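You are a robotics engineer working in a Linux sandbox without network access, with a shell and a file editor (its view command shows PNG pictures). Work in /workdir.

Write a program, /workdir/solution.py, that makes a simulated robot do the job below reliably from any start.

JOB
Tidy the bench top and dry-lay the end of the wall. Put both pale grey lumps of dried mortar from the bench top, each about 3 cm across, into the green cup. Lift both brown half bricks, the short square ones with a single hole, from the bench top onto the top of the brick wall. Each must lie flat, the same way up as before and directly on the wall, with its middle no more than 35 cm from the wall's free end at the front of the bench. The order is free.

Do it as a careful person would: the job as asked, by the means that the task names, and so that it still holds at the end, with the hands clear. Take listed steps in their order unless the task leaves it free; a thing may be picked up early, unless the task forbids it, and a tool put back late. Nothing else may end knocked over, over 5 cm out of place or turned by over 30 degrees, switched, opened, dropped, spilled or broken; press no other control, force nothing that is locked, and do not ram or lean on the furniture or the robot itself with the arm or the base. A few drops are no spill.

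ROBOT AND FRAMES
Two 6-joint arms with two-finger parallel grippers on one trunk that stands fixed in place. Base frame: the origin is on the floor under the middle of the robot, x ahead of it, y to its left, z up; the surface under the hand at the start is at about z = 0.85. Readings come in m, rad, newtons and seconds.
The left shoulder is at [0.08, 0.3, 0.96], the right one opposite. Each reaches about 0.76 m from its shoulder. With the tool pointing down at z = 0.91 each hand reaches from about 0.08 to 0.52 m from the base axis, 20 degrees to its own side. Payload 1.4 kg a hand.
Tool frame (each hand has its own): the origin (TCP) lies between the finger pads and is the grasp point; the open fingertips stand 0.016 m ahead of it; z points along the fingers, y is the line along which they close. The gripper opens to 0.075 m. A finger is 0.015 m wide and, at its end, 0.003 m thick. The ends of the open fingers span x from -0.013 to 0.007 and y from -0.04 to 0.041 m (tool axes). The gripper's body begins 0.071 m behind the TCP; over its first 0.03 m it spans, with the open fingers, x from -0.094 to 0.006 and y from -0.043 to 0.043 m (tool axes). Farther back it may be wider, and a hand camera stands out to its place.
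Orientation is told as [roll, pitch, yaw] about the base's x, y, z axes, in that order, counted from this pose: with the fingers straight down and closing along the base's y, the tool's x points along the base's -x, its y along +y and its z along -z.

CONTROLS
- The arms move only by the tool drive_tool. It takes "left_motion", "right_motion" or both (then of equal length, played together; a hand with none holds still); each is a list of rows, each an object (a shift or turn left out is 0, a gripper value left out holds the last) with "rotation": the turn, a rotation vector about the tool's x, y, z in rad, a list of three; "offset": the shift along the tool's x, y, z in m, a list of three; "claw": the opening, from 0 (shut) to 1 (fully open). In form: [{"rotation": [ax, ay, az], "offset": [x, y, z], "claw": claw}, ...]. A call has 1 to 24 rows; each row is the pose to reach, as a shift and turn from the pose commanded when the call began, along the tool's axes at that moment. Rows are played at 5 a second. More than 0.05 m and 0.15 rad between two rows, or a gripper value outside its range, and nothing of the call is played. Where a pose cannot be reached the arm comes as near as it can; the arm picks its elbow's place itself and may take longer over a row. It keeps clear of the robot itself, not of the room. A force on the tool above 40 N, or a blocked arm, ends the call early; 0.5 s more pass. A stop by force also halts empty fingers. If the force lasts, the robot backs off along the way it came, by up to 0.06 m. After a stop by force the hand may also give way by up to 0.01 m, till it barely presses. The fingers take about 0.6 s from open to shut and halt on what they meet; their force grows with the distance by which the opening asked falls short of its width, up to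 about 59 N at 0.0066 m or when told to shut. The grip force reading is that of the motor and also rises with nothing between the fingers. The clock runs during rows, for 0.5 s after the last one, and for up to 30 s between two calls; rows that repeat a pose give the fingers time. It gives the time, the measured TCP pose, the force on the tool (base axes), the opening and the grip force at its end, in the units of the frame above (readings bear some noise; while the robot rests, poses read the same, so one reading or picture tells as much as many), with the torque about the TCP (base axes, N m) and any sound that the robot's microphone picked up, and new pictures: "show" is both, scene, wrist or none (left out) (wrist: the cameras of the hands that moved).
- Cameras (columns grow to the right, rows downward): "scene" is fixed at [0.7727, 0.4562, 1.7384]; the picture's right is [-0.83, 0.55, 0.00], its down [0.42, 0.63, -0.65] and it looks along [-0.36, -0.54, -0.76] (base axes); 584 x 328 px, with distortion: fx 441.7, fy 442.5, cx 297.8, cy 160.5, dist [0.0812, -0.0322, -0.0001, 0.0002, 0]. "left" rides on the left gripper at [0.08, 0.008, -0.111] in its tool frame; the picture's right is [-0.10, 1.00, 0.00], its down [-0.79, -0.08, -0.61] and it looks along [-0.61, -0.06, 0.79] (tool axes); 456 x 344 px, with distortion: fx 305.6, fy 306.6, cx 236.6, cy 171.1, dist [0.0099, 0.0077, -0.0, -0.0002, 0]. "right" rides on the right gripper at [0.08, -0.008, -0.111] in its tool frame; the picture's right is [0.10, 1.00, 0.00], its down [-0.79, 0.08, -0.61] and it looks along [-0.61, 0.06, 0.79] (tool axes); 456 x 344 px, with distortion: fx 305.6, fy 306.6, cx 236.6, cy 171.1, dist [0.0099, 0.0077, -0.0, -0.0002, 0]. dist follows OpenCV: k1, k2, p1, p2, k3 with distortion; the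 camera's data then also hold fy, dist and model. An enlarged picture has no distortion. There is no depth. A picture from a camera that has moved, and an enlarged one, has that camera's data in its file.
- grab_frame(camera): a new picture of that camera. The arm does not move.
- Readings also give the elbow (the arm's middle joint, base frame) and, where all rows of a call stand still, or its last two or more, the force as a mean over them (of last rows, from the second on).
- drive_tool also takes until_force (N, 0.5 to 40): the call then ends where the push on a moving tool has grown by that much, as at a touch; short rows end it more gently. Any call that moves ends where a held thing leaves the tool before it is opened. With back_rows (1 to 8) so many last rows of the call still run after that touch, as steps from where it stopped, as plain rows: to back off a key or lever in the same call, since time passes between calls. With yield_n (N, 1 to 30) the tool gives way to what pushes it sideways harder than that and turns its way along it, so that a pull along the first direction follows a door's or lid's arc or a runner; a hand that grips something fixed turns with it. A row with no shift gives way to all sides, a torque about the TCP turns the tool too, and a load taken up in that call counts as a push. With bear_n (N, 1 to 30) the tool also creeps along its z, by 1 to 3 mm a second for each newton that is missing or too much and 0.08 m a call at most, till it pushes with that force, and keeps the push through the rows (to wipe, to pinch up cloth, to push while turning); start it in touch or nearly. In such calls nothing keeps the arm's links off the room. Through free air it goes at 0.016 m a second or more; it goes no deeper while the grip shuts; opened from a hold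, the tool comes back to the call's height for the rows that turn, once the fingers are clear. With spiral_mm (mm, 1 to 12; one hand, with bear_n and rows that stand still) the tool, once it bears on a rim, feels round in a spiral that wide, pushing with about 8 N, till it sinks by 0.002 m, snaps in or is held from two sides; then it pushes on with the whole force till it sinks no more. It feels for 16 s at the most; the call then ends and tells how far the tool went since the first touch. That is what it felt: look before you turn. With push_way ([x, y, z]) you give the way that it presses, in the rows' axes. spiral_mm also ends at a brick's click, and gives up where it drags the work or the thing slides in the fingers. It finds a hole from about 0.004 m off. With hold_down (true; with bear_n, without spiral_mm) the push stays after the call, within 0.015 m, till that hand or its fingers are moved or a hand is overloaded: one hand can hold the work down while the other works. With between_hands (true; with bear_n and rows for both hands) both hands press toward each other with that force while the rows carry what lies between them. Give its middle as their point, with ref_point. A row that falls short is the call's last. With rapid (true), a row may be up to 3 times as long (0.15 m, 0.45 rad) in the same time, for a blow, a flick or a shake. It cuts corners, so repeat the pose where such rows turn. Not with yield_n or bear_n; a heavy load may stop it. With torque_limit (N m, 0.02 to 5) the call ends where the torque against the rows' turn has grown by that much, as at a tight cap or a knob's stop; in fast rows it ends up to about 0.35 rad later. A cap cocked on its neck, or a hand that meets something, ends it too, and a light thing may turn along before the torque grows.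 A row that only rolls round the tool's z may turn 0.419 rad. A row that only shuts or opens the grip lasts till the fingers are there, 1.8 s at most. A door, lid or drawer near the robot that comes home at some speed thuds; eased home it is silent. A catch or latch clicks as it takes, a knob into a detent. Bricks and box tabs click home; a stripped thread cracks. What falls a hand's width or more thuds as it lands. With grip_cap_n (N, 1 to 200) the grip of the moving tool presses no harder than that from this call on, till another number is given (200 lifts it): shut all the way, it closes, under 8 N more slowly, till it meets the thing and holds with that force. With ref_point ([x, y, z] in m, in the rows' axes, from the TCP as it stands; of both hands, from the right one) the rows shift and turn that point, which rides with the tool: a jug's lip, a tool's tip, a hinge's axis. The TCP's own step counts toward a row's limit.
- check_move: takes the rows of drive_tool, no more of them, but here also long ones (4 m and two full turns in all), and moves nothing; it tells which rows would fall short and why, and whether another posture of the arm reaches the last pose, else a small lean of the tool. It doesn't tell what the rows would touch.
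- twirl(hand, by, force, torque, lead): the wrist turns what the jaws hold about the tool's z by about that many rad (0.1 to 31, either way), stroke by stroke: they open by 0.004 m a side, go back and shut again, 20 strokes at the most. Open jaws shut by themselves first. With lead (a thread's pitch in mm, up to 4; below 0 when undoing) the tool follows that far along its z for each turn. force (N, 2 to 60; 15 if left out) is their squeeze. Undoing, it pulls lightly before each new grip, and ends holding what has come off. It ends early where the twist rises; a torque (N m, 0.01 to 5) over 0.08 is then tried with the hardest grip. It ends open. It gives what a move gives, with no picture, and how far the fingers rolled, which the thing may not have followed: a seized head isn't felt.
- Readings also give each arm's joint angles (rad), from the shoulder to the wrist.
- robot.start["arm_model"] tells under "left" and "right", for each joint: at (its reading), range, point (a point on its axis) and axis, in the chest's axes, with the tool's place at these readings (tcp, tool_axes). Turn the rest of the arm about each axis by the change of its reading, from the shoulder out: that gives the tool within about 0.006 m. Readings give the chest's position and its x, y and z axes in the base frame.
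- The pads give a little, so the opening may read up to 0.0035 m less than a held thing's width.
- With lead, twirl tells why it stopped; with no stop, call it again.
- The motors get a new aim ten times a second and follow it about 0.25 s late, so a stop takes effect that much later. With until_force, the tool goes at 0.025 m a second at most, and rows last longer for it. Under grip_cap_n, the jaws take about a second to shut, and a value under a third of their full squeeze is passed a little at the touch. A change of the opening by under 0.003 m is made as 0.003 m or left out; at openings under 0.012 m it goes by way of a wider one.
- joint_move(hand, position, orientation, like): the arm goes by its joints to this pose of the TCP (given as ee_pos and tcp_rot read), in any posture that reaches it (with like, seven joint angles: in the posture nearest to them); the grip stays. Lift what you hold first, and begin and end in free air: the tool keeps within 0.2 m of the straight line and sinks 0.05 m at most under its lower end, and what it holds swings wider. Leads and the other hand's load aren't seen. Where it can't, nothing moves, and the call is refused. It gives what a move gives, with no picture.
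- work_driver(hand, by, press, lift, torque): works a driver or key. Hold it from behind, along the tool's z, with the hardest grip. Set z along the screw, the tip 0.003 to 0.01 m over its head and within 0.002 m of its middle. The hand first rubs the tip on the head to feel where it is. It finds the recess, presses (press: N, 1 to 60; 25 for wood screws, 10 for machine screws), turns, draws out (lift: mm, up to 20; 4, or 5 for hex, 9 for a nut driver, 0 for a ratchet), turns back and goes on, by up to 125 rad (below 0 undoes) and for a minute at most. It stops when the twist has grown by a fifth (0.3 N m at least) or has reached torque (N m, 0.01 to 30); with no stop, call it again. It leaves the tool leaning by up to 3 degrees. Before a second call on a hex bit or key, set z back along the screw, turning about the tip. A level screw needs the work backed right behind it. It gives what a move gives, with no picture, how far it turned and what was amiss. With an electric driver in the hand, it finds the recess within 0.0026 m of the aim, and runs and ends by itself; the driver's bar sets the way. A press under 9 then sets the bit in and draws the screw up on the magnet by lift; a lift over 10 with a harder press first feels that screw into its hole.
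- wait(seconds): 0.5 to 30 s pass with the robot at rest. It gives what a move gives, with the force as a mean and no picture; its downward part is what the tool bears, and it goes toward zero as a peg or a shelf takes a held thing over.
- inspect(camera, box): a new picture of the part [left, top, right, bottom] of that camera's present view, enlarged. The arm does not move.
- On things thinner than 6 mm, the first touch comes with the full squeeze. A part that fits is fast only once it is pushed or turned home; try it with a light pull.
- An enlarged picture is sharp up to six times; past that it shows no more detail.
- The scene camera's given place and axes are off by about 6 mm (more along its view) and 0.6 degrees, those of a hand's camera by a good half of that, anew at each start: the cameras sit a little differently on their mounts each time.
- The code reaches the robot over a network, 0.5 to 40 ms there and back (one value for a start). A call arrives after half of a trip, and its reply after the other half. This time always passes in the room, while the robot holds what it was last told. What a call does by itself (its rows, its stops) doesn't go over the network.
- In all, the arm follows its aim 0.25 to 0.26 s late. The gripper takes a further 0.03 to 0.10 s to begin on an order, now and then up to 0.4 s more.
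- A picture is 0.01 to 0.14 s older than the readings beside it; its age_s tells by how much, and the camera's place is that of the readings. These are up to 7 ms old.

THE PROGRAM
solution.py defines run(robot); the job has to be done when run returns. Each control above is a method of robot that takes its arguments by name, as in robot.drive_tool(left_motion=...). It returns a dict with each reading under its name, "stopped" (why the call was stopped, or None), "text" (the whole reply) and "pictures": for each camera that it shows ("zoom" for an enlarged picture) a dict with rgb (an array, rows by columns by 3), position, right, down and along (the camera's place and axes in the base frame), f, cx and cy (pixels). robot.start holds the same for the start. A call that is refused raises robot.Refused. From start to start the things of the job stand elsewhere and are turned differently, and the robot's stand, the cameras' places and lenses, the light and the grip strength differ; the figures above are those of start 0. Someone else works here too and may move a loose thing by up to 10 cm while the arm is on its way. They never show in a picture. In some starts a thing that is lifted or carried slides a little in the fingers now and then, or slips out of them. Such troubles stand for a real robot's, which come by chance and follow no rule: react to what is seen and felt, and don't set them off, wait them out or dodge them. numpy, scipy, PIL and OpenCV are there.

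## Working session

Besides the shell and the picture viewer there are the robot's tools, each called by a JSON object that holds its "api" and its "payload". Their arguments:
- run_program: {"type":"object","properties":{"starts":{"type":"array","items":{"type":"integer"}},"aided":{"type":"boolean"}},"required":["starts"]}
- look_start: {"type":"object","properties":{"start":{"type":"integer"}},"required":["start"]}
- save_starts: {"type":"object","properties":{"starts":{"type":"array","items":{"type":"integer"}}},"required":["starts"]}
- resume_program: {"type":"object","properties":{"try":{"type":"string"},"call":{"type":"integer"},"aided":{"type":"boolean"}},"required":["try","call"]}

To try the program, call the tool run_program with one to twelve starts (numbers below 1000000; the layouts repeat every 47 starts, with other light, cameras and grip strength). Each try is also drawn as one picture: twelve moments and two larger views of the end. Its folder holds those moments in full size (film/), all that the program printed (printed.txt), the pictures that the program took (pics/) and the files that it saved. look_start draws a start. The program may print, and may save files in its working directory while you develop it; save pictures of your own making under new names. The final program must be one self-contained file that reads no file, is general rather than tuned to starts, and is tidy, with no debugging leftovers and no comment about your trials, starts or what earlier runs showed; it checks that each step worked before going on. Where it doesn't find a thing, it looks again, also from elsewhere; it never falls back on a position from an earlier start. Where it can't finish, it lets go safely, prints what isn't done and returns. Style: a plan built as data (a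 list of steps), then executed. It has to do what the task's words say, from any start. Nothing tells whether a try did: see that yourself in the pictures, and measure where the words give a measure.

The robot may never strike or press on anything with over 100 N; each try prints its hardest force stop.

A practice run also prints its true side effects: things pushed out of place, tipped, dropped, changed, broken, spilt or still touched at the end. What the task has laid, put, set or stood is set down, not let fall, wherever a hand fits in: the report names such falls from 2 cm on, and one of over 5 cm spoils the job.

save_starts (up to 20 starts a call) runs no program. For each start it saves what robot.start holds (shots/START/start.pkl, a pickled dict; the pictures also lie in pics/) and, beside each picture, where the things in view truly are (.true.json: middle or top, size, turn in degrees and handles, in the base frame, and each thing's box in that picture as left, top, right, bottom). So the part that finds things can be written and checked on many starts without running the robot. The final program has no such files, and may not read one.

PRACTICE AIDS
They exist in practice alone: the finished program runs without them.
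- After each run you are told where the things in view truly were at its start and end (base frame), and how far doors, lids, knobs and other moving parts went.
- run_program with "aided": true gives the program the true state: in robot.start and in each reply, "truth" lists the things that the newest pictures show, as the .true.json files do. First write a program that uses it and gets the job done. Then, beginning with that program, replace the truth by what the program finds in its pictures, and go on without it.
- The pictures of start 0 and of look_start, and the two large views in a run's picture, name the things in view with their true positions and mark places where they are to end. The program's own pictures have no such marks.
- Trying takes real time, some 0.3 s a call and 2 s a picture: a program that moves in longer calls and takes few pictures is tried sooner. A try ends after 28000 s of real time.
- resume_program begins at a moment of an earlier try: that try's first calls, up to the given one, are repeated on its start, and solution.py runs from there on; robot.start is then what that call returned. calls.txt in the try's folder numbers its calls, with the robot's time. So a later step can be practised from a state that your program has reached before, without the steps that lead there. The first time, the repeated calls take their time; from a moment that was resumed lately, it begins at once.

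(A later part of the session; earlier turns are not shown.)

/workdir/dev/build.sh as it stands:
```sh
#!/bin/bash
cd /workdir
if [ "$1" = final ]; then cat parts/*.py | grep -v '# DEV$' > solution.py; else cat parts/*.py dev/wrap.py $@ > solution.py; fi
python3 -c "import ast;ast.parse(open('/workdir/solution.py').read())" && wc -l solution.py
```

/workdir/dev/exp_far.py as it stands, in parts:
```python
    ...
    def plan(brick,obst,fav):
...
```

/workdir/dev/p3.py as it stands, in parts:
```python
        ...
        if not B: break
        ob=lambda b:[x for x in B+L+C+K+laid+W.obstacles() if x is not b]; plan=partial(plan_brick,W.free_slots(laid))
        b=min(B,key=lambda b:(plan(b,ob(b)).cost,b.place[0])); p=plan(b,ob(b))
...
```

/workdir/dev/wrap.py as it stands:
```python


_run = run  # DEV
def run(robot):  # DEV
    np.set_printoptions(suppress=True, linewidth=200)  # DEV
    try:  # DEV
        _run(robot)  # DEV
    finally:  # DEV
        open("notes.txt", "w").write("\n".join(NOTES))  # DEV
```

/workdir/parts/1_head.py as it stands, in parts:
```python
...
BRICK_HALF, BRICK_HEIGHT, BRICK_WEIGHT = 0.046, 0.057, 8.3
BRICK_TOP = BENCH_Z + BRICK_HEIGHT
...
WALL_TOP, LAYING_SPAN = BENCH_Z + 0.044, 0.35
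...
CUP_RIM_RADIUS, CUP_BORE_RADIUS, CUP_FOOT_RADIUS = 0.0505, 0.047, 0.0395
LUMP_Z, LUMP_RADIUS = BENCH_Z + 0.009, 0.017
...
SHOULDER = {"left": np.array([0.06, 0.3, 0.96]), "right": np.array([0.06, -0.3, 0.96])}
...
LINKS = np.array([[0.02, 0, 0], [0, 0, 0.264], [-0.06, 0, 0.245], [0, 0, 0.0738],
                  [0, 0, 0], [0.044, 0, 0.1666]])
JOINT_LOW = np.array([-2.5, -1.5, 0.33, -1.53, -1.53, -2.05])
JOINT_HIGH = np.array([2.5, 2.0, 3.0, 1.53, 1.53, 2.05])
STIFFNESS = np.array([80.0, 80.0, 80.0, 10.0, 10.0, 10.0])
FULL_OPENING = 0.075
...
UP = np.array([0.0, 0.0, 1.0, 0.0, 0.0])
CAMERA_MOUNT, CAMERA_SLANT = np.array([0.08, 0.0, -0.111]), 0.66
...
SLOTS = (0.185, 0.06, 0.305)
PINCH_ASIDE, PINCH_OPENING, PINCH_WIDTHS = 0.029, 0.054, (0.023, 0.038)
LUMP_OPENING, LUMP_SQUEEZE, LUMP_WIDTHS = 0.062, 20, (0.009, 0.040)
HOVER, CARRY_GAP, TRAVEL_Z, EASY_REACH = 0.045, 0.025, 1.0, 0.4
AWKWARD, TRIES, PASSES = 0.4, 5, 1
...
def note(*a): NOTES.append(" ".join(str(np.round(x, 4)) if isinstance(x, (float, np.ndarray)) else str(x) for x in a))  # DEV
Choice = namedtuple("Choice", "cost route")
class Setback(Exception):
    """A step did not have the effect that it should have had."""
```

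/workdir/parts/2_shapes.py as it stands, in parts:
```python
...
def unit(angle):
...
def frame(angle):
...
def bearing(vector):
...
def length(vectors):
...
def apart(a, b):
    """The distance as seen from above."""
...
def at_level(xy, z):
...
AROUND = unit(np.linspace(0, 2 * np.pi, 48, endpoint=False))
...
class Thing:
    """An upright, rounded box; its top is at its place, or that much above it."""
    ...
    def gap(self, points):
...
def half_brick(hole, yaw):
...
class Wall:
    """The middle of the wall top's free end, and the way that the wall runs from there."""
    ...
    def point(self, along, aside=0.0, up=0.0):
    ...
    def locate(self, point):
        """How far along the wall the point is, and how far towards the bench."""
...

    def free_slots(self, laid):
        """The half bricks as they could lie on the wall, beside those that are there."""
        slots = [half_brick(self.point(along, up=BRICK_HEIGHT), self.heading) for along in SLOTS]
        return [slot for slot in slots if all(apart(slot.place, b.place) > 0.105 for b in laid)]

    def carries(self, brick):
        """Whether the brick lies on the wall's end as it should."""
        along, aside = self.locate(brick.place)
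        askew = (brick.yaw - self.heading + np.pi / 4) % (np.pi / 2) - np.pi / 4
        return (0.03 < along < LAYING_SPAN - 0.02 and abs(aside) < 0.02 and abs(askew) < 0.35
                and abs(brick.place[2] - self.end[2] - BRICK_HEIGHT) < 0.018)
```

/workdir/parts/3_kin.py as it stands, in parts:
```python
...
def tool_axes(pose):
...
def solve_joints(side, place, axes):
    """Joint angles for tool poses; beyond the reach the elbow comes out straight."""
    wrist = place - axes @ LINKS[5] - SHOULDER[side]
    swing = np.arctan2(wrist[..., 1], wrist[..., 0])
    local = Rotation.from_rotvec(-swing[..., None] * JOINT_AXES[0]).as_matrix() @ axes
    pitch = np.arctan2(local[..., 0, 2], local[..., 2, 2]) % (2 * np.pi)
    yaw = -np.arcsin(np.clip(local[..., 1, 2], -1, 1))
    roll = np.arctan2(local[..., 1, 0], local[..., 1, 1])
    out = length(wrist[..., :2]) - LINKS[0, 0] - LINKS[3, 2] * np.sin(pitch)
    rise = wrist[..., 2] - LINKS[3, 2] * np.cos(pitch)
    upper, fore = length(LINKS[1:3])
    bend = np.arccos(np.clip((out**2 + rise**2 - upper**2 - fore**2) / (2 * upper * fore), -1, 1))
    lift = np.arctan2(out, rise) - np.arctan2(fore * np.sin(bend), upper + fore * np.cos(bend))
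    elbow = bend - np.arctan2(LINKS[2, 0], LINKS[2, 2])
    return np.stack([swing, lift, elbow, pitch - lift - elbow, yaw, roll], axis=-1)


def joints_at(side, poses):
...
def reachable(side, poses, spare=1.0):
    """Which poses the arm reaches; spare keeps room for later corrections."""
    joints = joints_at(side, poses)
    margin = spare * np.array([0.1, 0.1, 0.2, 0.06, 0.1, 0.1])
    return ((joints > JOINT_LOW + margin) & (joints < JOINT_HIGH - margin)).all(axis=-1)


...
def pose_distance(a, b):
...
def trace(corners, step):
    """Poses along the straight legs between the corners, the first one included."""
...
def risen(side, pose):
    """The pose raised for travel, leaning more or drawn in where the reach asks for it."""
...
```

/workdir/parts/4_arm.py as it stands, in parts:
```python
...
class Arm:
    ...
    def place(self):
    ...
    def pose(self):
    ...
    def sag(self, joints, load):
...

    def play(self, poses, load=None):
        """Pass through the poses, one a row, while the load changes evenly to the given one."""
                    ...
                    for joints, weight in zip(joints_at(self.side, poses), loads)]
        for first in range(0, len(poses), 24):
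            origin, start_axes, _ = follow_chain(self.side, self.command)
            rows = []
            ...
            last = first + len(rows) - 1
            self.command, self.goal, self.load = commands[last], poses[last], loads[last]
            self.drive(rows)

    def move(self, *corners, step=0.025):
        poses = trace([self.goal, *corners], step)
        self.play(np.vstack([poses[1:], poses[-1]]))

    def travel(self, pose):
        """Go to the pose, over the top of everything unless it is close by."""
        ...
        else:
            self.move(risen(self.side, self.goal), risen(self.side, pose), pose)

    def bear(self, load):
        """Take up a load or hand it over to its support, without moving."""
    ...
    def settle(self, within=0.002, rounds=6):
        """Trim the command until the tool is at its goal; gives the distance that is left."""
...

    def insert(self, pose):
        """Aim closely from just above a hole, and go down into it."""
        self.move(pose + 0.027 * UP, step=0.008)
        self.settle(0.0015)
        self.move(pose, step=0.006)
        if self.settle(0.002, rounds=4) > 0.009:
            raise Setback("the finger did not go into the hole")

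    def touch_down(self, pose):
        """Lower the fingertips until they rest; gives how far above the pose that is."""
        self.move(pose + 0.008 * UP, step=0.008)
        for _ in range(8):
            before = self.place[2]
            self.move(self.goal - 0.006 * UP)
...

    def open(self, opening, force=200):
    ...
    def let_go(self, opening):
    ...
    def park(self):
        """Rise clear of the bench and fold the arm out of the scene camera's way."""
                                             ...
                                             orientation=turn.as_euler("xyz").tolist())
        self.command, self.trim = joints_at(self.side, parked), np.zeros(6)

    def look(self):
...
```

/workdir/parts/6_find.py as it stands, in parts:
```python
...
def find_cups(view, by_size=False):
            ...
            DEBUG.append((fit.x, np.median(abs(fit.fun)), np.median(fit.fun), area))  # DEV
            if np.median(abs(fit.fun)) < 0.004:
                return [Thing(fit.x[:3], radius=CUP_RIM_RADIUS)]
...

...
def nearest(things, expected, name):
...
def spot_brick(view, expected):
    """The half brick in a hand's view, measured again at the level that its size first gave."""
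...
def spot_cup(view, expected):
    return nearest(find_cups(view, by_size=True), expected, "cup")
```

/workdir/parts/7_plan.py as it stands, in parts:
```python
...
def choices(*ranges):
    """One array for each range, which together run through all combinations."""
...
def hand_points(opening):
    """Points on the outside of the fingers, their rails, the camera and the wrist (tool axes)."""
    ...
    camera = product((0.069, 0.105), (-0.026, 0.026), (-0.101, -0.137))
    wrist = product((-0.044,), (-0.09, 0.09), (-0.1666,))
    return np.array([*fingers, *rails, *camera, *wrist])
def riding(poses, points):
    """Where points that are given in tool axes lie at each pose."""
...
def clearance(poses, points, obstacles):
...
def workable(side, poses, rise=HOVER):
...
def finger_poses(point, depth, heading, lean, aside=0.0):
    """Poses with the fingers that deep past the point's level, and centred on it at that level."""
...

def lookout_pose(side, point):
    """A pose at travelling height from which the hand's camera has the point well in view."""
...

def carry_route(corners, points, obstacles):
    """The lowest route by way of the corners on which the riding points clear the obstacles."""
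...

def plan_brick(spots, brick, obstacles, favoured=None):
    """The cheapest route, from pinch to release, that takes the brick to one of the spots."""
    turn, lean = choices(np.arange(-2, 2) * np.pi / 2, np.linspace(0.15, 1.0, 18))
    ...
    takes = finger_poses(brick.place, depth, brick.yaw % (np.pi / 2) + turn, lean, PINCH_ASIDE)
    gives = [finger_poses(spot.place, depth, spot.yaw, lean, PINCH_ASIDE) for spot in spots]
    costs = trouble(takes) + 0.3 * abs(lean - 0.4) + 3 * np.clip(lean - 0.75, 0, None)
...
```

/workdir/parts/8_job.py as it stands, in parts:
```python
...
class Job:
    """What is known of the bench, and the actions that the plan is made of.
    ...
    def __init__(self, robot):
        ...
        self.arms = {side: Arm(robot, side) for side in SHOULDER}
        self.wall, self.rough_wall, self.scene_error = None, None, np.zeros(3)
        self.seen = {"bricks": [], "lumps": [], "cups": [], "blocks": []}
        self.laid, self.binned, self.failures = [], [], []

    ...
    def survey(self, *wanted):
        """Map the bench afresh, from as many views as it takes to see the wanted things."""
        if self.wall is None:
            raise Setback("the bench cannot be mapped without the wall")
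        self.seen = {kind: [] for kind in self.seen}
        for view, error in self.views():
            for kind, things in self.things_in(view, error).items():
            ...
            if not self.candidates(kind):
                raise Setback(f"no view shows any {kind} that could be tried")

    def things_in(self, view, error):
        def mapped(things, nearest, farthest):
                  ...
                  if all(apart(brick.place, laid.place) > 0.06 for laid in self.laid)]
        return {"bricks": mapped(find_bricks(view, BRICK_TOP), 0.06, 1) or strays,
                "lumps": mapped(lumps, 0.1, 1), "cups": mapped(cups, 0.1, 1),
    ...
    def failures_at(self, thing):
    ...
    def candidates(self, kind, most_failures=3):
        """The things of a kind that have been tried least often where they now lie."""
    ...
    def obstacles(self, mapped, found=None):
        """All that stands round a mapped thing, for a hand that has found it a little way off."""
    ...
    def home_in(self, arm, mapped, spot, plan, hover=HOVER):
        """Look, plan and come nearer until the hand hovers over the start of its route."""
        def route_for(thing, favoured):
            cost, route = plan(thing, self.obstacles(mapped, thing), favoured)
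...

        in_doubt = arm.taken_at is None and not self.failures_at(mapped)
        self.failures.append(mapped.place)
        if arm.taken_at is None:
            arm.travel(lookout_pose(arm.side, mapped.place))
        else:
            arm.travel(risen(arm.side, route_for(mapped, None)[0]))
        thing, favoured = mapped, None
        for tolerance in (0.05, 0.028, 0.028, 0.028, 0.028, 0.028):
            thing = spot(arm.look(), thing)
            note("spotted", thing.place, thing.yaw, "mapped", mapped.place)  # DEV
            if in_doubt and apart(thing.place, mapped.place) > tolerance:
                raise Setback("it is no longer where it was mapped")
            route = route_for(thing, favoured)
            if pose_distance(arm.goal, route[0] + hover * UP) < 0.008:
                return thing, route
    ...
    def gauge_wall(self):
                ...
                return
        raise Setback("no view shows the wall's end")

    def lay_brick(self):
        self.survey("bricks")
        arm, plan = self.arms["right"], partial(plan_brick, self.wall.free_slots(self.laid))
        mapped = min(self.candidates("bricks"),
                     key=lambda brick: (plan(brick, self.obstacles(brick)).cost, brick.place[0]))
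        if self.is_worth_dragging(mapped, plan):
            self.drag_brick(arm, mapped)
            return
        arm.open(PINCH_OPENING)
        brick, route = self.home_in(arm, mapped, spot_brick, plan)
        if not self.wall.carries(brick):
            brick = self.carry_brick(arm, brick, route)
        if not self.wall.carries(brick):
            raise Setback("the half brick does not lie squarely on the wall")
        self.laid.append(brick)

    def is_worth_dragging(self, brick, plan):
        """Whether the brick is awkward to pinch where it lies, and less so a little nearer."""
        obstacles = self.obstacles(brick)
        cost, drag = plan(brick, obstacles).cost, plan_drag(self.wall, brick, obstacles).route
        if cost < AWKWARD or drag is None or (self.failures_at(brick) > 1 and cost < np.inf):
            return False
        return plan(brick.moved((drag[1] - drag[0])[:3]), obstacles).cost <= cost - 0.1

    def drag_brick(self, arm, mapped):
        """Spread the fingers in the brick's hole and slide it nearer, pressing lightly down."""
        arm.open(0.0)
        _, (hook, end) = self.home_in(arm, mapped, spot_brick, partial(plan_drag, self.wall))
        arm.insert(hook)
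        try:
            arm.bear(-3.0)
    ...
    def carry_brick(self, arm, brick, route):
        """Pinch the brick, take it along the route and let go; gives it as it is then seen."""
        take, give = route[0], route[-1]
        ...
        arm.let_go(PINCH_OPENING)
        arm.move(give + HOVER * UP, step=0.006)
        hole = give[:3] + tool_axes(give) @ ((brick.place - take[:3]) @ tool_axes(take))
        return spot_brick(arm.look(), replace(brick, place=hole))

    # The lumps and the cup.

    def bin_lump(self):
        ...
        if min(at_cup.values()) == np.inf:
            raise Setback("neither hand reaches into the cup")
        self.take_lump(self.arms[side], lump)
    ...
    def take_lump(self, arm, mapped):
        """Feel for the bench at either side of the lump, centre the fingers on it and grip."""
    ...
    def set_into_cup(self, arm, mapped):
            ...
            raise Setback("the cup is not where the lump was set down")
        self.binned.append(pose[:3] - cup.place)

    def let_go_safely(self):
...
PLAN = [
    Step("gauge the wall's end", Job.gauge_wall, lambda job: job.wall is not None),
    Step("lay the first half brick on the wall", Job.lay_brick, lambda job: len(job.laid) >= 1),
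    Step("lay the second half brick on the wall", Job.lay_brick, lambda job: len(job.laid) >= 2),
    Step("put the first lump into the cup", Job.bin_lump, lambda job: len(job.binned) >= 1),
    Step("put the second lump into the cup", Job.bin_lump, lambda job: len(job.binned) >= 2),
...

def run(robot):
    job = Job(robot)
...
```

```bash
cd /workdir; python3 - <<'E'
p='parts/1_head.py'; s=open(p).read()
s=s.replace("JOINT_LOW = np.array([-2.5, -1.5, 0.33,","JOINT_LOW = np.array([-2.5, -1.5, 0.45,").replace("JOINT_HIGH = np.array([2.5, 2.0, 3.0,","JOINT_HIGH = np.array([2.5, 2.0, 3.05,")
s=s.replace("= 0.029, 0.054, (0.023","= 0.03, 0.053, (0.023")
open(p,'w').write(s)
p='parts/3_kin.py'; s=open(p).read()
s=s.replace("beyond the reach the elbow comes out straight.","beyond the reach the elbow comes out nearly straight.")
s=s.replace("    bend = np.arccos(np.clip((out**2 + rise**2 - upper**2 - fore**2) / (2 * upper * fore), -1, 1))","    stretch = (out**2 + rise**2 - upper**2 - fore**2) / (2 * upper * fore)\n    bend = np.arccos(np.clip(stretch, -1, 0.98))")
s=s.replace("[0.1, 0.1, 0.2, 0.06, 0.1, 0.1]","[0.1, 0.1, 0.28, 0.06, 0.1, 0.1]")
open(p,'w').write(s)

p='parts/4_arm.py'; s=open(p).read()
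a=s.index("    def play("); b=s.index("        for first in range(0, len(poses), 24):")
s=s[:a]+'''    def play(self, poses, load=None, trim=None):
        """Pass through the poses, one a row, while load and trim change evenly to those given."""
        loads, trims = (np.linspace(now, now if then is None else then, len(poses) + 1)[1:]
                        for now, then in ((self.load, load), (self.trim, trim)))
        commands = trims + [joints + self.sag(joints, weight)
                            for joints, weight in zip(joints_at(self.side, poses), loads)]
'''+s[b:]
s=s.replace('''            self.command, self.goal, self.load = commands[last], poses[last], loads[last]
''','''            self.command, self.goal = commands[last], poses[last]
            self.load, self.trim = loads[last], trims[last]
''')
s=s.replace('''    def move(self, *corners, step=0.025):
        poses = trace([self.goal, *corners], step)
        self.play(np.vstack([poses[1:], poses[-1]]))''','''    def move(self, *corners, step=0.025, **changes):
        poses = trace([self.goal, *corners], step)
        self.play(np.vstack([poses[1:], poses[-1]]), **changes)''')
s=s.replace("self.move(risen(self.side, self.goal), risen(self.side, pose), pose)","self.move(risen(self.side, self.goal), risen(self.side, pose), pose, trim=np.zeros(6))")
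s=s.replace("        self.command, self.trim = joints_at(self.side, parked), np.zeros(6)","        self.command, self.trim = joints_at(self.side, parked), np.zeros(6)")
a=s.index("    def insert("); b=s.index("    def touch_down(")
s=s[:a]+'''    def insert(self, pose):
        """Go down into a hole; a leaning finger enters short of its place, to miss the far rim."""
        trim = self.trim
        for short in 0.006 * np.tan(pose[4]) + np.array([0.0, 0.006, -0.007]):
            entry = pose - np.r_[short * unit(pose[3]), 0, 0, 0]
            self.move(entry + 0.027 * UP, step=0.008, trim=trim)
            self.settle(0.002, rounds=4)
            self.move(entry + 0.002 * UP, pose, step=0.005)
            if self.settle(0.002, rounds=4) < 0.007:
                return
        raise Setback("the finger did not go into the hole")

'''+s[b:]
open(p,'w').write(s)

p='parts/2_shapes.py'; s=open(p).read()
a=s.index("    def free_slots("); b=s.index("    def carries(")
s=s[:a]+'''    def free_slots(self, obstacles):
        """The half bricks as they could lie on the wall, the best place first."""
        slots = [half_brick(self.point(along, up=BRICK_HEIGHT), self.heading) for along in SLOTS]
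        return [slot for slot in slots
                if all(thing.gap(slot.place) > BRICK_HALF + 0.01 for thing in obstacles)]

'''+s[b:]
open(p,'w').write(s)

p='parts/7_plan.py'; s=open(p).read()
s=s.replace('''def plan_brick(spots, brick, obstacles, favoured=None):
    """The cheapest route, from pinch to release, that takes the brick to one of the spots."""''','''def plan_brick(wall, brick, obstacles, favoured=None):
    """The cheapest route, from pinch to release, that takes the brick onto the wall."""''')
s=s.replace('''    gives = [finger_poses(spot.place, depth, spot.yaw, lean, PINCH_ASIDE) for spot in spots]''','''    gives = [finger_poses(slot.place, depth, slot.yaw, lean, PINCH_ASIDE)
             for slot in wall.free_slots(obstacles)]''')
open(p,'w').write(s)

p='parts/6_find.py'; s=open(p).read()
s=s.replace("            if np.median(abs(fit.fun)) < 0.004:","            if np.median(abs(fit.fun)) < 0.004 and abs(fit.x[2] - upright[0]) < 0.035:")
open(p,'w').write(s)

p='parts/8_job.py'; s=open(p).read()
a=s.index("        def route_for("); b=s.index("            if pose_distance(arm.goal, route[0] + hover * UP)")
s=s[:a]+'''        in_doubt = arm.taken_at is None and not self.failures_at(mapped)
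        self.failures.append(mapped.place)
        arm.travel(lookout_pose(arm.side, mapped.place))
        thing, favoured = mapped, None
        for tolerance in (0.05, 0.028, 0.028, 0.028, 0.028, 0.028):
            thing = spot(arm.look(), thing)
            note("spotted", thing.place, thing.yaw, "mapped", mapped.place)  # DEV
            if in_doubt and apart(thing.place, mapped.place) > tolerance:
                raise Setback("it is no longer where it was mapped")
            cost, route = plan(thing, self.obstacles(mapped, thing), favoured)
            if cost == np.inf:
                raise Setback("there is no room or reach for the hand")
'''+s[b:]
s=s.replace("if pose_distance(arm.goal, route[0] + hover * UP) < 0.008:","if length((route[0] + hover * UP - arm.goal) * [1, 1, 0.7, 0.07, 0.07]) < 0.008:")
s=s.replace('''0.06, 1) or strays,''','''0.06, 1) + strays,''')
s=s.replace("partial(plan_brick, self.wall.free_slots(self.laid))","partial(plan_brick, self.wall)")
a=s.index("        if not self.wall.carries(brick):\n            brick = self.carry"); b=s.index("    def is_worth_dragging(")
s=s[:a]+'''        if self.wall.carries(brick):
            self.laid.append(brick)
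        else:
            self.laid.append(self.carry_brick(arm, brick, route))
            self.check_last_brick(arm)

'''+s[b:]
a=s.index('        """Pinch the brick, take it'); b=s.index("    # The lumps and the cup.")
s=s[:a]+'''        """Pinch the brick, take it along the route and let go; gives it as it should then lie."""
        take, give = route[0], route[-1]
        arm.insert(take)
        arm.take(PINCH_WIDTHS)
        arm.bear(BRICK_WEIGHT)
        arm.move(route[1], step=0.006)
        arm.settle(0.006, rounds=3)
        arm.move(*route[2:-1], step=0.02)
        if apart(arm.place, give) > 0.03 or arm.settle(0.003, rounds=4) > 0.015:
            raise Setback("something is in the half brick's way")
        arm.move(give - 0.006 * UP, step=0.005)
        arm.bear(0.0)
        if abs(arm.place[2] - give[2]) > 0.02:
            arm.bear(BRICK_WEIGHT)
            raise Setback("the half brick did not come to rest at the wall's height")
        arm.let_go(PINCH_OPENING)
        hole = riding(give, (brick.place - take[:3]) @ tool_axes(take))[0]
        return half_brick(hole, self.wall.heading)

    def check_last_brick(self, arm):
        """Draw back and look at the brick that was laid; one that lies amiss does not count."""
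        above = arm.goal + (HOVER + 0.01) * UP
        arm.move(above, step=0.006)
        for back in (0.06 * above[4], 0.08):
            arm.move(above + [-back, 0.01, 0, 0, -0.1], trim=np.zeros(6))
            with suppress(Setback):
                if self.wall.carries(spot_brick(arm.look(), self.laid[-1], within=0.06)):
                    return
        self.doubted = self.laid.pop()
        raise Setback("the half brick is not seen lying squarely on the wall")

'''+s[b:]
open(p,'w').write(s)
E
grep -n "def nearest" -A32 parts/6_find.py | head -5
```

```text
267:def nearest(things, expected, name):
268-    close = [thing for thing in things if apart(thing.place, expected.place) < 0.13]
269-    if not close:
270-        raise Setback(f"the hand's camera does not show the {name}")
271-    return min(close, key=lambda thing: apart(thing.place, expected.place))
```

```bash
cd /workdir; python3 - <<'E'
p='parts/8_job.py'; s=open(p).read()
a=s.index("    def lay_brick("); b=s.index("    def is_worth_dragging(")
s=s[:a]+'''    def lay_brick(self):
        self.survey("bricks")
        arm, plan = self.arms["right"], partial(plan_brick, self.wall)
        mapped = min(self.candidates("bricks"),
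                     key=lambda brick: (plan(brick, self.obstacles(brick)).cost, brick.place[0]))
        if self.wall.carries(mapped) and self.confirm_laid(arm, mapped):
            return
        if self.is_worth_dragging(mapped, plan):
            self.drag_brick(arm, mapped)
            return
        arm.open(PINCH_OPENING)
        brick = self.carry_brick(arm, *self.home_in(arm, mapped, spot_brick, plan))
        self.unconfirmed = [other for other in self.unconfirmed if other is not mapped] + [brick]
        if not self.confirm_laid(arm, brick):
            raise Setback("the half brick is not seen lying squarely on the wall")

    def confirm_laid(self, arm, expected):
        """Look at a brick on the wall, and count it if it lies as it should."""
        arm.travel(lookout_pose(arm.side, expected.place, [expected] + self.obstacles(expected)))
        try:
            brick = spot_brick(arm.look(), expected)
        except Setback:
            return False
        note("confirm", self.wall.locate(brick.place), brick.place[2] - self.wall.end[2] - BRICK_HEIGHT, brick.yaw)  # DEV
        if self.wall.carries(brick):
            self.laid.append(brick)
            self.unconfirmed = [other for other in self.unconfirmed if other is not expected]
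        return self.wall.carries(brick)

'''+s[b:]
a=s.index("        hole = riding(give,"); b=s.index("    # The lumps and the cup.")
s=s[:a]+'''        arm.move(give + HOVER * UP, step=0.006)
        hole = give[:3] + tool_axes(give) @ ((brick.place - take[:3]) @ tool_axes(take))
        return half_brick(hole, self.wall.heading)

'''+s[b:]
s=s.replace("self.laid, self.binned, self.failures = [], [], []","self.laid, self.unconfirmed, self.failures, self.lumps_in_cup = [], [], [], 0")
s=s.replace("self.binned.append(pose[:3] - cup.place)","self.lumps_in_cup += 1").replace("len(job.binned)","job.lumps_in_cup")
s=s.replace('''        self.seen = {kind: [] for kind in self.seen}
''','''        self.seen = {"bricks": list(self.unconfirmed), "lumps": [], "cups": [], "blocks": []}
''').replace('''        self.seen = {"bricks": [], "lumps": [], "cups": [], "blocks": []}
''','').replace("self.wall, self.rough_wall, self.scene_error = None, None, np.zeros(3)","self.wall, self.scene_error, self.seen = None, np.zeros(3), {}")
s=s.replace("arm.travel(lookout_pose(arm.side, mapped.place))","arm.travel(lookout_pose(arm.side, mapped.place, [mapped] + self.obstacles(mapped)))")
s=s.replace('raise Setback("the bench cannot be mapped','raise Impasse("the bench cannot be mapped').replace('raise Setback(f"no view shows any','raise Impasse(f"no view shows any').replace('raise Setback("no view shows the wall','raise Impasse("no view shows the wall').replace('raise Setback("neither hand','raise Impasse("neither hand')
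a=s.index("def run(robot):")
s=s[:a]+'''def carry_out(job, step):
    """Try a step until it has worked, with the hands clear after each try."""
    for _ in range(TRIES):
        if step.is_done(job):
            return
        try:
            note("=====", step.aim)  # DEV
            step.action(job)
        except (Setback, job.robot.Refused) as trouble:
            print(f"Could not yet {step.aim}: {trouble}")
            note("!!!!!", trouble)  # DEV
            if isinstance(trouble, Impasse):
                return
        finally:
            job.let_go_safely()


def run(robot):
    job = Job(robot)
    for step in PLAN * PASSES:
        carry_out(job, step)
    left = [step.aim for step in PLAN if not step.is_done(job)]
    print("Not done: " + "; ".join(left) if left else "The job is done.")
'''
open(p,'w').write(s)
p='parts/1_head.py'; s=open(p).read()
s=s.replace('''should have had."""
''','''should have had."""


class Impasse(Setback):
    """A step cannot be done as things stand."""
''')
open(p,'w').write(s)
p='parts/2_shapes.py'; s=open(p).read()
s=s.replace("abs(aside) < 0.02 and","abs(aside) < 0.025 and").replace("BRICK_HEIGHT) < 0.018)","BRICK_HEIGHT) < 0.025)")
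open(p,'w').write(s)
p='parts/6_find.py'; s=open(p).read()
s=s.replace("def nearest(things, expected, name):","def nearest(things, expected, name, within=0.08):").replace("expected.place) < 0.13]","expected.place) < within]").replace('expected, "cup")','expected, "cup", within=0.14)')
open(p,'w').write(s)
p='parts/7_plan.py'; s=open(p).read()
a=s.index("def lookout_pose("); b=s.index("def carry_route(")
s=s[:a]+'''def lookout_pose(side, point, obstacles):
    """A pose at travelling height from which the hand's camera has the point well in view."""
    back, turn, lean = choices(np.linspace(0, 0.3, 31), (0, -0.3, -0.6), np.linspace(0.1, 0.7, 13))
    heading = bearing(point - SHOULDER[side]) + turn
    poses = np.c_[at_level(point[:2] - back[:, None] * unit(heading), TRAVEL_Z), heading, lean]
    eyes = riding(poses, CAMERA_MOUNT[None])[:, 0]
    slant = np.arctan2(apart(eyes, point), eyes[:, 2] - point[2])
    good = (reachable(side, poses) & (slant > lean + CAMERA_SLANT - 0.2)
            & (clearance(poses, hand_points(FULL_OPENING), obstacles) > 0.02))
    if not good.any():
        raise Setback("the hand cannot get a view of it")
    return poses[good][np.argmin((back + 0.1 * (lean - turn))[good])]


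'''+s[b:]
open(p,'w').write(s)
E
sed -i 's/partial(plan_brick,W.free_slots(laid))/partial(plan_brick,W)/' dev/p3.py; python3 dev/p3.py | awk '/DRAG|l4|l5|NONE/'
cat > dev/t11.py <<'E'
exec(open('/workdir/dev/lib.py').read())
for ex,ey in ((0.31,-0.391),(0.31,-0.491),(0.46,-0.391),(0.41,-0.491),(0.46,-0.491)):
    W=Wall(np.array([ex,ey,WALL_TOP]),0.0); S=W.free_slots(W.obstacles())
    for sl in S:
        p=lookout_pose('right',sl.place,[sl]+W.obstacles()); e=riding(p,CAMERA_MOUNT[None])[0]; print(ex,ey,p-np.r_[sl.place,0,0],np.arctan2(apart(e,sl.place),e[2]-sl.place[2]).round(2))
E
python3 dev/t11.py
```

```text
 3 | c0.09 h47 l34 s0.18 up0.069 | c0.14 h2 l43 s0.06 up0.069
 5 | c0.06 h59 l23 s0.18 up0.069 | (NONE) DRAG [-0.084 -0.055] | c0.11 h0 l37 s0.06 up0.069
 7 | c0.13 h13 l43 s0.18 up0.069 | c0.09 h34 l34 s0.06 up0.069
 8 | c0.13 h26 l43 s0.18 up0.069 | (NONE) DRAG [-0.096 -0.029] | c0.14 h59 l40 s0.06 up0.069
 9 | c0.13 h-18 l43 s0.18 up0.069 | c0.07 h45 l32 s0.06 up0.069
13 | c0.13 h22 l43 s0.18 up0.069 | (c0.47 h0 l49 s0.06 up0.069) DRAG [ 0.009 -0.1  ] | c0.12 h0 l40 s0.06 up0.069
15 | c0.03 h3 l23 s0.18 up0.069 | c0.18 h72 l40 s0.06 up0.069
17 | c0.11 h-21 l34 s0.18 up0.069 | (NONE) DRAG [-0.096 -0.027] | c0.05 h3 l26 s0.06 up0.069
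24 | c0.13 h19 l43 s0.18 up0.069 | c0.12 h31 l40 s0.06 up0.069
25 | c0.13 h37 l43 s0.18 up0.069 | c0.33 h73 l46 s0.06 up0.069
26 | c0.13 h-17 l43 s0.18 up0.069 | (NONE) DRAG [-0.056 -0.083] | c0.12 h-5 l40 s0.06 up0.069
0.31 -0.391 [-0.017  0.01   0.049 -0.506  0.25 ] 0.74
0.31 -0.391 [-0.029  0.008  0.049 -0.286  0.45 ] 0.92
0.31 -0.391 [-0.059  0.01   0.049 -0.163  0.6  ] 1.1
0.31 -0.491 [-0.018  0.008  0.049 -0.414  0.35 ] 0.81
0.31 -0.491 [-0.017  0.01   0.049 -0.552  0.25 ] 0.74
0.31 -0.491 [-0.047  0.016  0.049 -0.331  0.6  ] 1.08
0.46 -0.391 [-0.059  0.009  0.049 -0.154  0.65 ] 1.13
0.46 -0.391 [-0.018  0.01   0.049 -0.495  0.3  ] 0.78
0.46 -0.391 [-0.139  0.018  0.049 -0.128  0.7  ] 1.28
0.41 -0.491 [-0.038  0.013  0.049 -0.343  0.55 ] 1.02
0.41 -0.491 [-0.018  0.008  0.049 -0.436  0.35 ] 0.81
0.41 -0.491 [-0.106  0.031  0.049 -0.284  0.7  ] 1.24
0.46 -0.491 [-0.057  0.019  0.049 -0.316  0.65 ] 1.13
0.46 -0.491 [-0.028  0.012  0.049 -0.394  0.35 ] 0.85
0.46 -0.491 [-0.154  0.042  0.049 -0.265  0.7  ] 1.3
```

```bash
cd /workdir; python3 - <<'E'
p='parts/7_plan.py'; s=open(p).read()
s=s.replace('''    back, turn, lean = choices(np.linspace(0, 0.3, 31), (0, -0.3, -0.6), np.linspace(0.1, 0.7, 13))
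    heading = bearing(point - SHOULDER[side]) + turn
    poses = np.c_[at_level(point[:2] - back[:, None] * unit(heading), TRAVEL_Z), heading, lean]''','''    heading = bearing(point - SHOULDER[side])
    back, aside, lean = choices(np.linspace(0, 0.3, 31), (0, 0.03, 0.06), np.linspace(0.1, 0.7, 13))
    places = point[:2] + np.c_[-back, aside] @ frame(heading)
    poses = np.c_[at_level(places, TRAVEL_Z), np.full_like(lean, heading), lean]''')
s=s.replace("(back + 0.1 * (lean - turn))","(back + aside + 0.1 * lean)").replace("obstacles) > 0.02))\n    if not good","obstacles) > 0.025))\n    if not good")
s=s.replace("    wrist = product((-0.044,), (-0.09, 0.09), (-0.1666,))","    wrist = at_level(0.09 * AROUND[12:37:4], 0) - LINKS[5]")
open(p,'w').write(s)
E
python3 dev/t11.py | head -9
cat > dev/exp_grip2.py <<'E'

def _run(robot):
    global plan_lump, lookout_pose, LUMP_SQUEEZE
    T=robot.start['truth']; job=Job(robot); L=job.arms['left']; L.park(); job.arms['right'].park()
    T=robot.grab_frame(camera='scene')['truth']
    job.obstacles=lambda *a:[]; job.failures_at=lambda t:1
    rng=np.random.default_rng(int(robot.start['left_ee_pos'][0]*1e4)+int(robot.start['right_ee_pos'][1]*-1e4))
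    OB=[half_brick(np.r_[t['centre'][:2],BRICK_TOP],np.radians(t['yaw'])) for t in T if t['name']=='half brick']+[Thing(np.r_[t['centre'][:2],0.935],radius=CUP_RIM_RADIUS) for t in T if t['name']=='mixing cup']+[Thing(np.r_[t['centre'][:2],0.85+t['size'][2]],np.radians(t['yaw']),(t['size'][0]/2,t['size'][1]/2)) for t in T if 'block' in t['name']]
    for size in (0.027,0.034):
      t=[t for t in T if t['name']=='mortar dropping' and t['size'][0]==size]
      if not t: continue
      t=t[0]; home=np.r_[t['centre'][:2],LUMP_Z]; home[0]=max(home[0],0.37)
      def truth(): return [u for u in robot.grab_frame(camera='left')['truth'] if u['name']=='mortar dropping' and u['size'][0]==size][0]
      for k in range(20 if size<0.03 else 8):
        lump=Thing(np.r_[t['centre'][:2],LUMP_Z],radius=0.017); az=bearing(home-SHOULDER['left'])
        for _ in range(200):
            lean=rng.choice([0.15,0.3,0.45,0.6,0.75],p=[.25,.35,.2,.15,.05]); h=az+rng.uniform(-1.0,1.0); fw=rng.choice(FW); LUMP_SQUEEZE=float(rng.choice(FORCES))
            mk=lambda l:finger_poses(l.place+np.r_[fw*unit(h),0],0.009,h,np.array([lean]))
            if all(workable('left',mk(x))[0] and clearance(mk(x),hand_points(LUMP_OPENING),OB)[0]>0.015 for x in (lump,Thing(home))): break
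        else: break
        plan_lump=lambda side,l,o,f=None:Choice(0,mk(l)); lookout_pose=lambda *a:mk(lump)[0]+HOVER*UP
        try:
            L.open(LUMP_OPENING)
            if k: L.move(lookout_pose(),trim=np.zeros(6))
            job.take_lump(L,lump); w=L.opening; L.open(0.0,20); u=truth(); loc=(np.array(u['centre'])-L.place)@L.axes
            res=f"ok w{w*1e3:.0f} w{L.opening*1e3:.0f} at {(loc*1e3).round()} tilt {u['tilt']}"
            p2=mk(Thing(home))[0]; p2[2]=L.taken_at[2]+0.012
            L.move(p2+0.02*UP,p2,step=0.015); L.let_go(LUMP_OPENING)
        except Setback as e:
            res='FAIL '+('left' if 'left the' in str(e) else 'closed' if 'closed' in str(e) else 'other:'+str(e).replace(' ','_')[:40])+(' lifted' if L.place[2]>0.885 else ''); L.taken_at=None
        L.open(LUMP_OPENING); L.move(np.r_[L.goal[:2],0.92,L.goal[3:]])
        try: u=truth()
        except IndexError: break
        print(f"{size} rel {(np.degrees(h)-t['yaw']+90)%180-90:.0f} tilt0 {t['tilt']} lean {lean} fw {fw} F {LUMP_SQUEEZE} {res}",(frame(h)@(np.array(u['centre'])-t['centre'])[:2]*1e3).round() if 'FAIL' in res else '',file=open('grip.txt','a'))
        t=u
      L.park()
FW=[-0.002,0.002,0.006]; FORCES=[3,7,20]
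E
dev/build.sh dev/exp_grip2.py
```

```text
0.31 -0.391 [-0.004  0.031  0.049 -0.206  0.25 ] 0.72
0.31 -0.391 [-0.001  0.032  0.049 -0.286  0.1  ] 0.61
0.31 -0.391 [-0.035  0.036  0.049 -0.163  0.55 ] 1.03
0.31 -0.491 [-0.027  0.012  0.049 -0.414  0.45 ] 0.92
0.31 -0.491 [ 0.007  0.031  0.049 -0.552  0.2  ] 0.68
0.31 -0.491 [-0.047  0.016  0.049 -0.331  0.6  ] 1.08
0.46 -0.391 [-0.045  0.037  0.049 -0.154  0.6  ] 1.09
0.46 -0.391 [-0.014  0.033  0.049 -0.195  0.3  ] 0.79
0.46 -0.391 [-0.139  0.018  0.049 -0.128  0.7  ] 1.28
1344 solution.py
```

{"api": "run_program", "payload": {"starts": [25,72,1,48,3,14,19,10,21,26], "aided": true}}

```text
start 25: the program ran to its end; ended at 998 s after 914 calls; force stops 0; side effects: none; picture: runs/017_start25/film.png
truly, at the start (base frame, m): mortar dropping middle [0.487, -0.068, 0.86], turned 22.0 degrees; mixing cup middle [0.552, 0.325, 0.893], turned -92.0 degrees; mortar dropping middle [0.576, 0.106, 0.858], turned -108.0 degrees; half brick middle [0.655, -0.196, 0.878], turned -53.0 degrees; brick wall top top [0.65, -0.391, 0.894], turned -90.0 degrees; half brick middle [0.603, -0.041, 0.878], turned -107.0 degrees; mortared block middle [0.739, 0.335, 0.887], turned -88.0 degrees; concrete block middle [0.739, 0.08, 0.878], turned -87.0 degrees; face brick middle [0.739, 0.59, 0.878], turned -94.0 degrees
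truly, at the end (base frame, m): mortar dropping middle [0.492, -0.075, 0.86], turned 16.0 degrees; mixing cup middle [0.552, 0.325, 0.893], turned -92.0 degrees; mortar dropping middle [0.578, 0.101, 0.856], turned -42.0 degrees; half brick middle [0.655, -0.196, 0.878], turned -53.0 degrees; brick wall top top [0.65, -0.391, 0.894], turned -90.0 degrees; half brick middle [0.603, -0.041, 0.878], turned -107.0 degrees

start 72: the program ran to its end; ended at 874 s after 757 calls; force stops 0; side effects: none; picture: runs/017_start72/film.png
truly, at the start (base frame, m): mortar dropping middle [0.487, -0.068, 0.86], turned 22.0 degrees; mixing cup middle [0.552, 0.325, 0.893], turned -92.0 degrees; mortar dropping middle [0.576, 0.106, 0.858], turned -108.0 degrees; half brick middle [0.655, -0.196, 0.878], turned -53.0 degrees; brick wall top top [0.65, -0.391, 0.894], turned -90.0 degrees; half brick middle [0.603, -0.041, 0.878], turned -107.0 degrees; mortared block middle [0.739, 0.335, 0.887], turned -88.0 degrees; concrete block middle [0.739, 0.08, 0.878], turned -87.0 degrees; face brick middle [0.739, 0.59, 0.878], turned -94.0 degrees
truly, at the end (base frame, m): mortar dropping middle [0.484, -0.068, 0.86], turned -17.0 degrees; mixing cup middle [0.552, 0.325, 0.893], turned -92.0 degrees; mortar dropping middle [0.581, 0.106, 0.858], turned -5.0 degrees; half brick middle [0.655, -0.196, 0.878], turned -53.0 degrees; brick wall top top [0.65, -0.391, 0.894], turned -90.0 degrees; half brick middle [0.603, -0.041, 0.878], turned -107.0 degrees

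start 1: the program ran to its end; ended at 489 s after 423 calls; force stops 0; side effects: none; picture: runs/017_start1/film.png
truly, at the start (base frame, m): mortar dropping middle [0.332, 0.078, 0.86], turned 121.0 degrees; mixing cup middle [0.42, 0.222, 0.893], turned 170.0 degrees; mortar dropping middle [0.444, 0.038, 0.858], turned 65.0 degrees; half brick middle [0.46, -0.254, 0.878], turned -74.0 degrees; brick wall top top [0.5, -0.441, 0.894], turned -90.0 degrees; half brick middle [0.421, -0.085, 0.878], turned -90.0 degrees; mortared block middle [0.625, 0.285, 0.887], turned -88.0 degrees; face brick middle [0.625, 0.54, 0.878], turned -94.0 degrees; concrete block middle [0.625, 0.03, 0.878], turned -87.0 degrees; brick trowel middle [0.836, 0.066, 0.883], turned -22.0 degrees
truly, at the end (base frame, m): mortar dropping middle [0.368, 0.084, 0.86], turned 152.0 degrees; mixing cup middle [0.42, 0.222, 0.893], turned 170.0 degrees; mortar dropping middle [0.412, -0.013, 0.858], turned -144.0 degrees; half brick middle [0.46, -0.254, 0.878], turned -74.0 degrees; brick wall top top [0.5, -0.441, 0.894], turned -90.0 degrees; half brick middle [0.421, -0.085, 0.878], turned -90.0 degrees

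start 48: the program ran to its end; ended at 1080 s after 962 calls; force stops 0; side effects: none; picture: runs/017_start48/film.png
truly, at the start (base frame, m): mortar dropping middle [0.332, 0.078, 0.86], turned 121.0 degrees; mixing cup middle [0.42, 0.222, 0.893], turned 170.0 degrees; mortar dropping middle [0.444, 0.038, 0.858], turned 65.0 degrees; half brick middle [0.46, -0.254, 0.878], turned -74.0 degrees; brick wall top top [0.5, -0.441, 0.894], turned -90.0 degrees; half brick middle [0.421, -0.085, 0.878], turned -90.0 degrees; mortared block middle [0.625, 0.285, 0.887], turned -88.0 degrees; face brick middle [0.625, 0.54, 0.878], turned -94.0 degrees; concrete block middle [0.625, 0.03, 0.878], turned -87.0 degrees; jointing iron middle [0.735, 0.607, 0.864], turned 88.0 degrees; brick trowel middle [0.836, 0.066, 0.883], turned -22.0 degrees
truly, at the end (base frame, m): mortar dropping middle [0.368, 0.096, 0.857], turned 147.0 degrees; mixing cup middle [0.42, 0.222, 0.893], turned 170.0 degrees; mortar dropping middle [0.446, 0.039, 0.856], turned -47.0 degrees; half brick middle [0.46, -0.254, 0.878], turned -74.0 degrees; brick wall top top [0.5, -0.441, 0.894], turned -90.0 degrees; half brick middle [0.421, -0.085, 0.878], turned -90.0 degrees

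start 3: the program ran to its end; ended at 788 s after 702 calls; force stops 0; side effects: none; picture: runs/017_start3/film.png
truly, at the start (base frame, m): mortar dropping middle [0.425, -0.087, 0.86], turned 79.0 degrees; mixing cup middle [0.526, 0.287, 0.893], turned 16.0 degrees; mortar dropping middle [0.494, 0.191, 0.858], turned -79.0 degrees; half brick middle [0.539, -0.148, 0.878], turned 137.0 degrees; brick wall top top [0.6, -0.441, 0.894], turned -90.0 degrees; half brick middle [0.549, 0.013, 0.878], turned 92.0 degrees; mortared block middle [0.671, 0.285, 0.887], turned -88.0 degrees; concrete block middle [0.671, 0.03, 0.878], turned -87.0 degrees; face brick middle [0.671, 0.54, 0.878], turned -94.0 degrees
truly, at the end (base frame, m): mortar dropping middle [0.419, -0.068, 0.86], turned 161.0 degrees; mixing cup middle [0.526, 0.287, 0.893], turned 16.0 degrees; mortar dropping middle [0.482, 0.199, 0.858], turned 91.0 degrees; half brick middle [0.539, -0.148, 0.878], turned 137.0 degrees; brick wall top top [0.6, -0.441, 0.894], turned -90.0 degrees; half brick middle [0.549, 0.013, 0.878], turned 92.0 degrees

start 14: the program ran to its end; ended at 1055 s after 940 calls; force stops 0; side effects: none; picture: runs/017_start14/film.png
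truly, at the start (base frame, m): mortar dropping middle [0.379, 0.116, 0.86], turned -99.0 degrees; mixing cup middle [0.555, 0.288, 0.893], turned 79.0 degrees; mortar dropping middle [0.456, 0.028, 0.858], turned -141.0 degrees; half brick middle [0.466, -0.231, 0.878], turned -173.0 degrees; brick wall top top [0.5, -0.441, 0.894], turned -90.0 degrees; half brick middle [0.521, -0.083, 0.878], turned -7.0 degrees; mortared block middle [0.709, 0.285, 0.887], turned -88.0 degrees; face brick middle [0.709, 0.54, 0.878], turned -94.0 degrees; concrete block middle [0.709, 0.03, 0.878], turned -87.0 degrees
truly, at the end (base frame, m): mortar dropping middle [0.357, 0.113, 0.86], turned 17.0 degrees; mixing cup middle [0.555, 0.288, 0.893], turned 79.0 degrees; mortar dropping middle [0.464, 0.032, 0.858], turned 19.0 degrees; half brick middle [0.466, -0.231, 0.878], turned -173.0 degrees; brick wall top top [0.5, -0.441, 0.894], turned -90.0 degrees; half brick middle [0.521, -0.083, 0.878], turned -7.0 degrees

start 19: the program ran to its end; ended at 973 s after 858 calls; force stops 0; side effects: none; picture: runs/017_start19/film.png
truly, at the start (base frame, m): mortar dropping middle [0.449, -0.006, 0.86], turned 86.0 degrees; mixing cup middle [0.511, 0.281, 0.893], turned 102.0 degrees; mortar dropping middle [0.492, 0.14, 0.858], turned -88.0 degrees; half brick middle [0.505, -0.197, 0.878], turned -74.0 degrees; brick wall top top [0.5, -0.391, 0.894], turned -90.0 degrees; half brick middle [0.553, -0.037, 0.878], turned 27.0 degrees; mortared block middle [0.718, 0.335, 0.887], turned -88.0 degrees; concrete block middle [0.718, 0.08, 0.878], turned -87.0 degrees
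truly, at the end (base frame, m): mortar dropping middle [0.458, -0.016, 0.86], turned 142.0 degrees; mixing cup middle [0.511, 0.281, 0.893], turned 102.0 degrees; mortar dropping middle [0.495, 0.137, 0.856], turned 143.0 degrees; half brick middle [0.505, -0.197, 0.878], turned -74.0 degrees; brick wall top top [0.5, -0.391, 0.894], turned -90.0 degrees; half brick middle [0.553, -0.037, 0.878], turned 27.0 degrees

start 10: the program ran to its end; ended at 1024 s after 902 calls; force stops 0; side effects: none; picture: runs/017_start10/film.png
truly, at the start (base frame, m): mortar dropping middle [0.412, -0.026, 0.86], turned 149.0 degrees; mixing cup middle [0.424, 0.192, 0.893], turned 2.0 degrees; mortar dropping middle [0.46, -0.032, 0.858], turned -91.0 degrees; half brick middle [0.433, -0.297, 0.878], turned 5.0 degrees; brick wall top top [0.5, -0.491, 0.894], turned -90.0 degrees; half brick middle [0.44, -0.14, 0.878], turned 4.0 degrees; mortared block middle [0.665, 0.197, 0.887], turned -88.0 degrees; concrete block middle [0.665, -0.058, 0.878], turned -87.0 degrees
truly, at the end (base frame, m): mortar dropping middle [0.414, -0.017, 0.86], turned 118.0 degrees; mixing cup middle [0.424, 0.192, 0.893], turned 2.0 degrees; mortar dropping middle [0.46, -0.028, 0.858], turned -31.0 degrees; half brick middle [0.433, -0.297, 0.878], turned 5.0 degrees; brick wall top top [0.5, -0.491, 0.894], turned -90.0 degrees; half brick middle [0.44, -0.14, 0.878], turned 4.0 degrees

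start 21: the program ran to its end; ended at 910 s after 754 calls; force stops 0; side effects: none; picture: runs/017_start21/film.png
truly, at the start (base frame, m): mortar dropping middle [0.383, 0.043, 0.86], turned -65.0 degrees; mixing cup middle [0.474, 0.247, 0.893], turned -74.0 degrees; mortar dropping middle [0.432, 0.095, 0.858], turned 148.0 degrees; half brick middle [0.526, -0.195, 0.878], turned -56.0 degrees; half brick middle [0.513, -0.046, 0.878], turned 99.0 degrees; mortared block middle [0.665, 0.301, 0.887], turned -88.0 degrees; concrete block middle [0.665, 0.046, 0.878], turned -87.0 degrees; face brick middle [0.665, 0.556, 0.878], turned -94.0 degrees
truly, at the end (base frame, m): mortar dropping middle [0.378, 0.04, 0.86], turned -39.0 degrees; mixing cup middle [0.474, 0.247, 0.893], turned -74.0 degrees; mortar dropping middle [0.431, 0.097, 0.858], turned 167.0 degrees; half brick middle [0.526, -0.195, 0.878], turned -56.0 degrees; brick wall top top [0.5, -0.391, 0.894], turned -90.0 degrees; half brick middle [0.513, -0.046, 0.878], turned 99.0 degrees

start 26: the program ran to its end; ended at 54 s after 36 calls; force stops 0; side effects: mortar dropping on the floor; picture: runs/017_start26/film.png
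truly, at the start (base frame, m): mortar dropping middle [0.471, 0.005, 0.86], turned -87.0 degrees; mixing cup middle [0.509, 0.228, 0.893], turned 177.0 degrees; mortar dropping middle [0.581, 0.128, 0.858], turned 118.0 degrees; half brick middle [0.593, -0.149, 0.878], turned 73.0 degrees; brick wall top top [0.65, -0.391, 0.894], turned -90.0 degrees; half brick middle [0.613, 0.022, 0.878], turned 175.0 degrees; mortared block middle [0.733, 0.335, 0.887], turned -88.0 degrees
truly, at the end (base frame, m): mixing cup middle [0.509, 0.228, 0.893], turned 177.0 degrees; mortar dropping middle [0.581, 0.128, 0.858], turned 118.0 degrees; half brick middle [0.593, -0.149, 0.878], turned 73.0 degrees; brick wall top top [0.65, -0.391, 0.894], turned -90.0 degrees; half brick middle [0.613, 0.022, 0.878], turned 175.0 degrees
```

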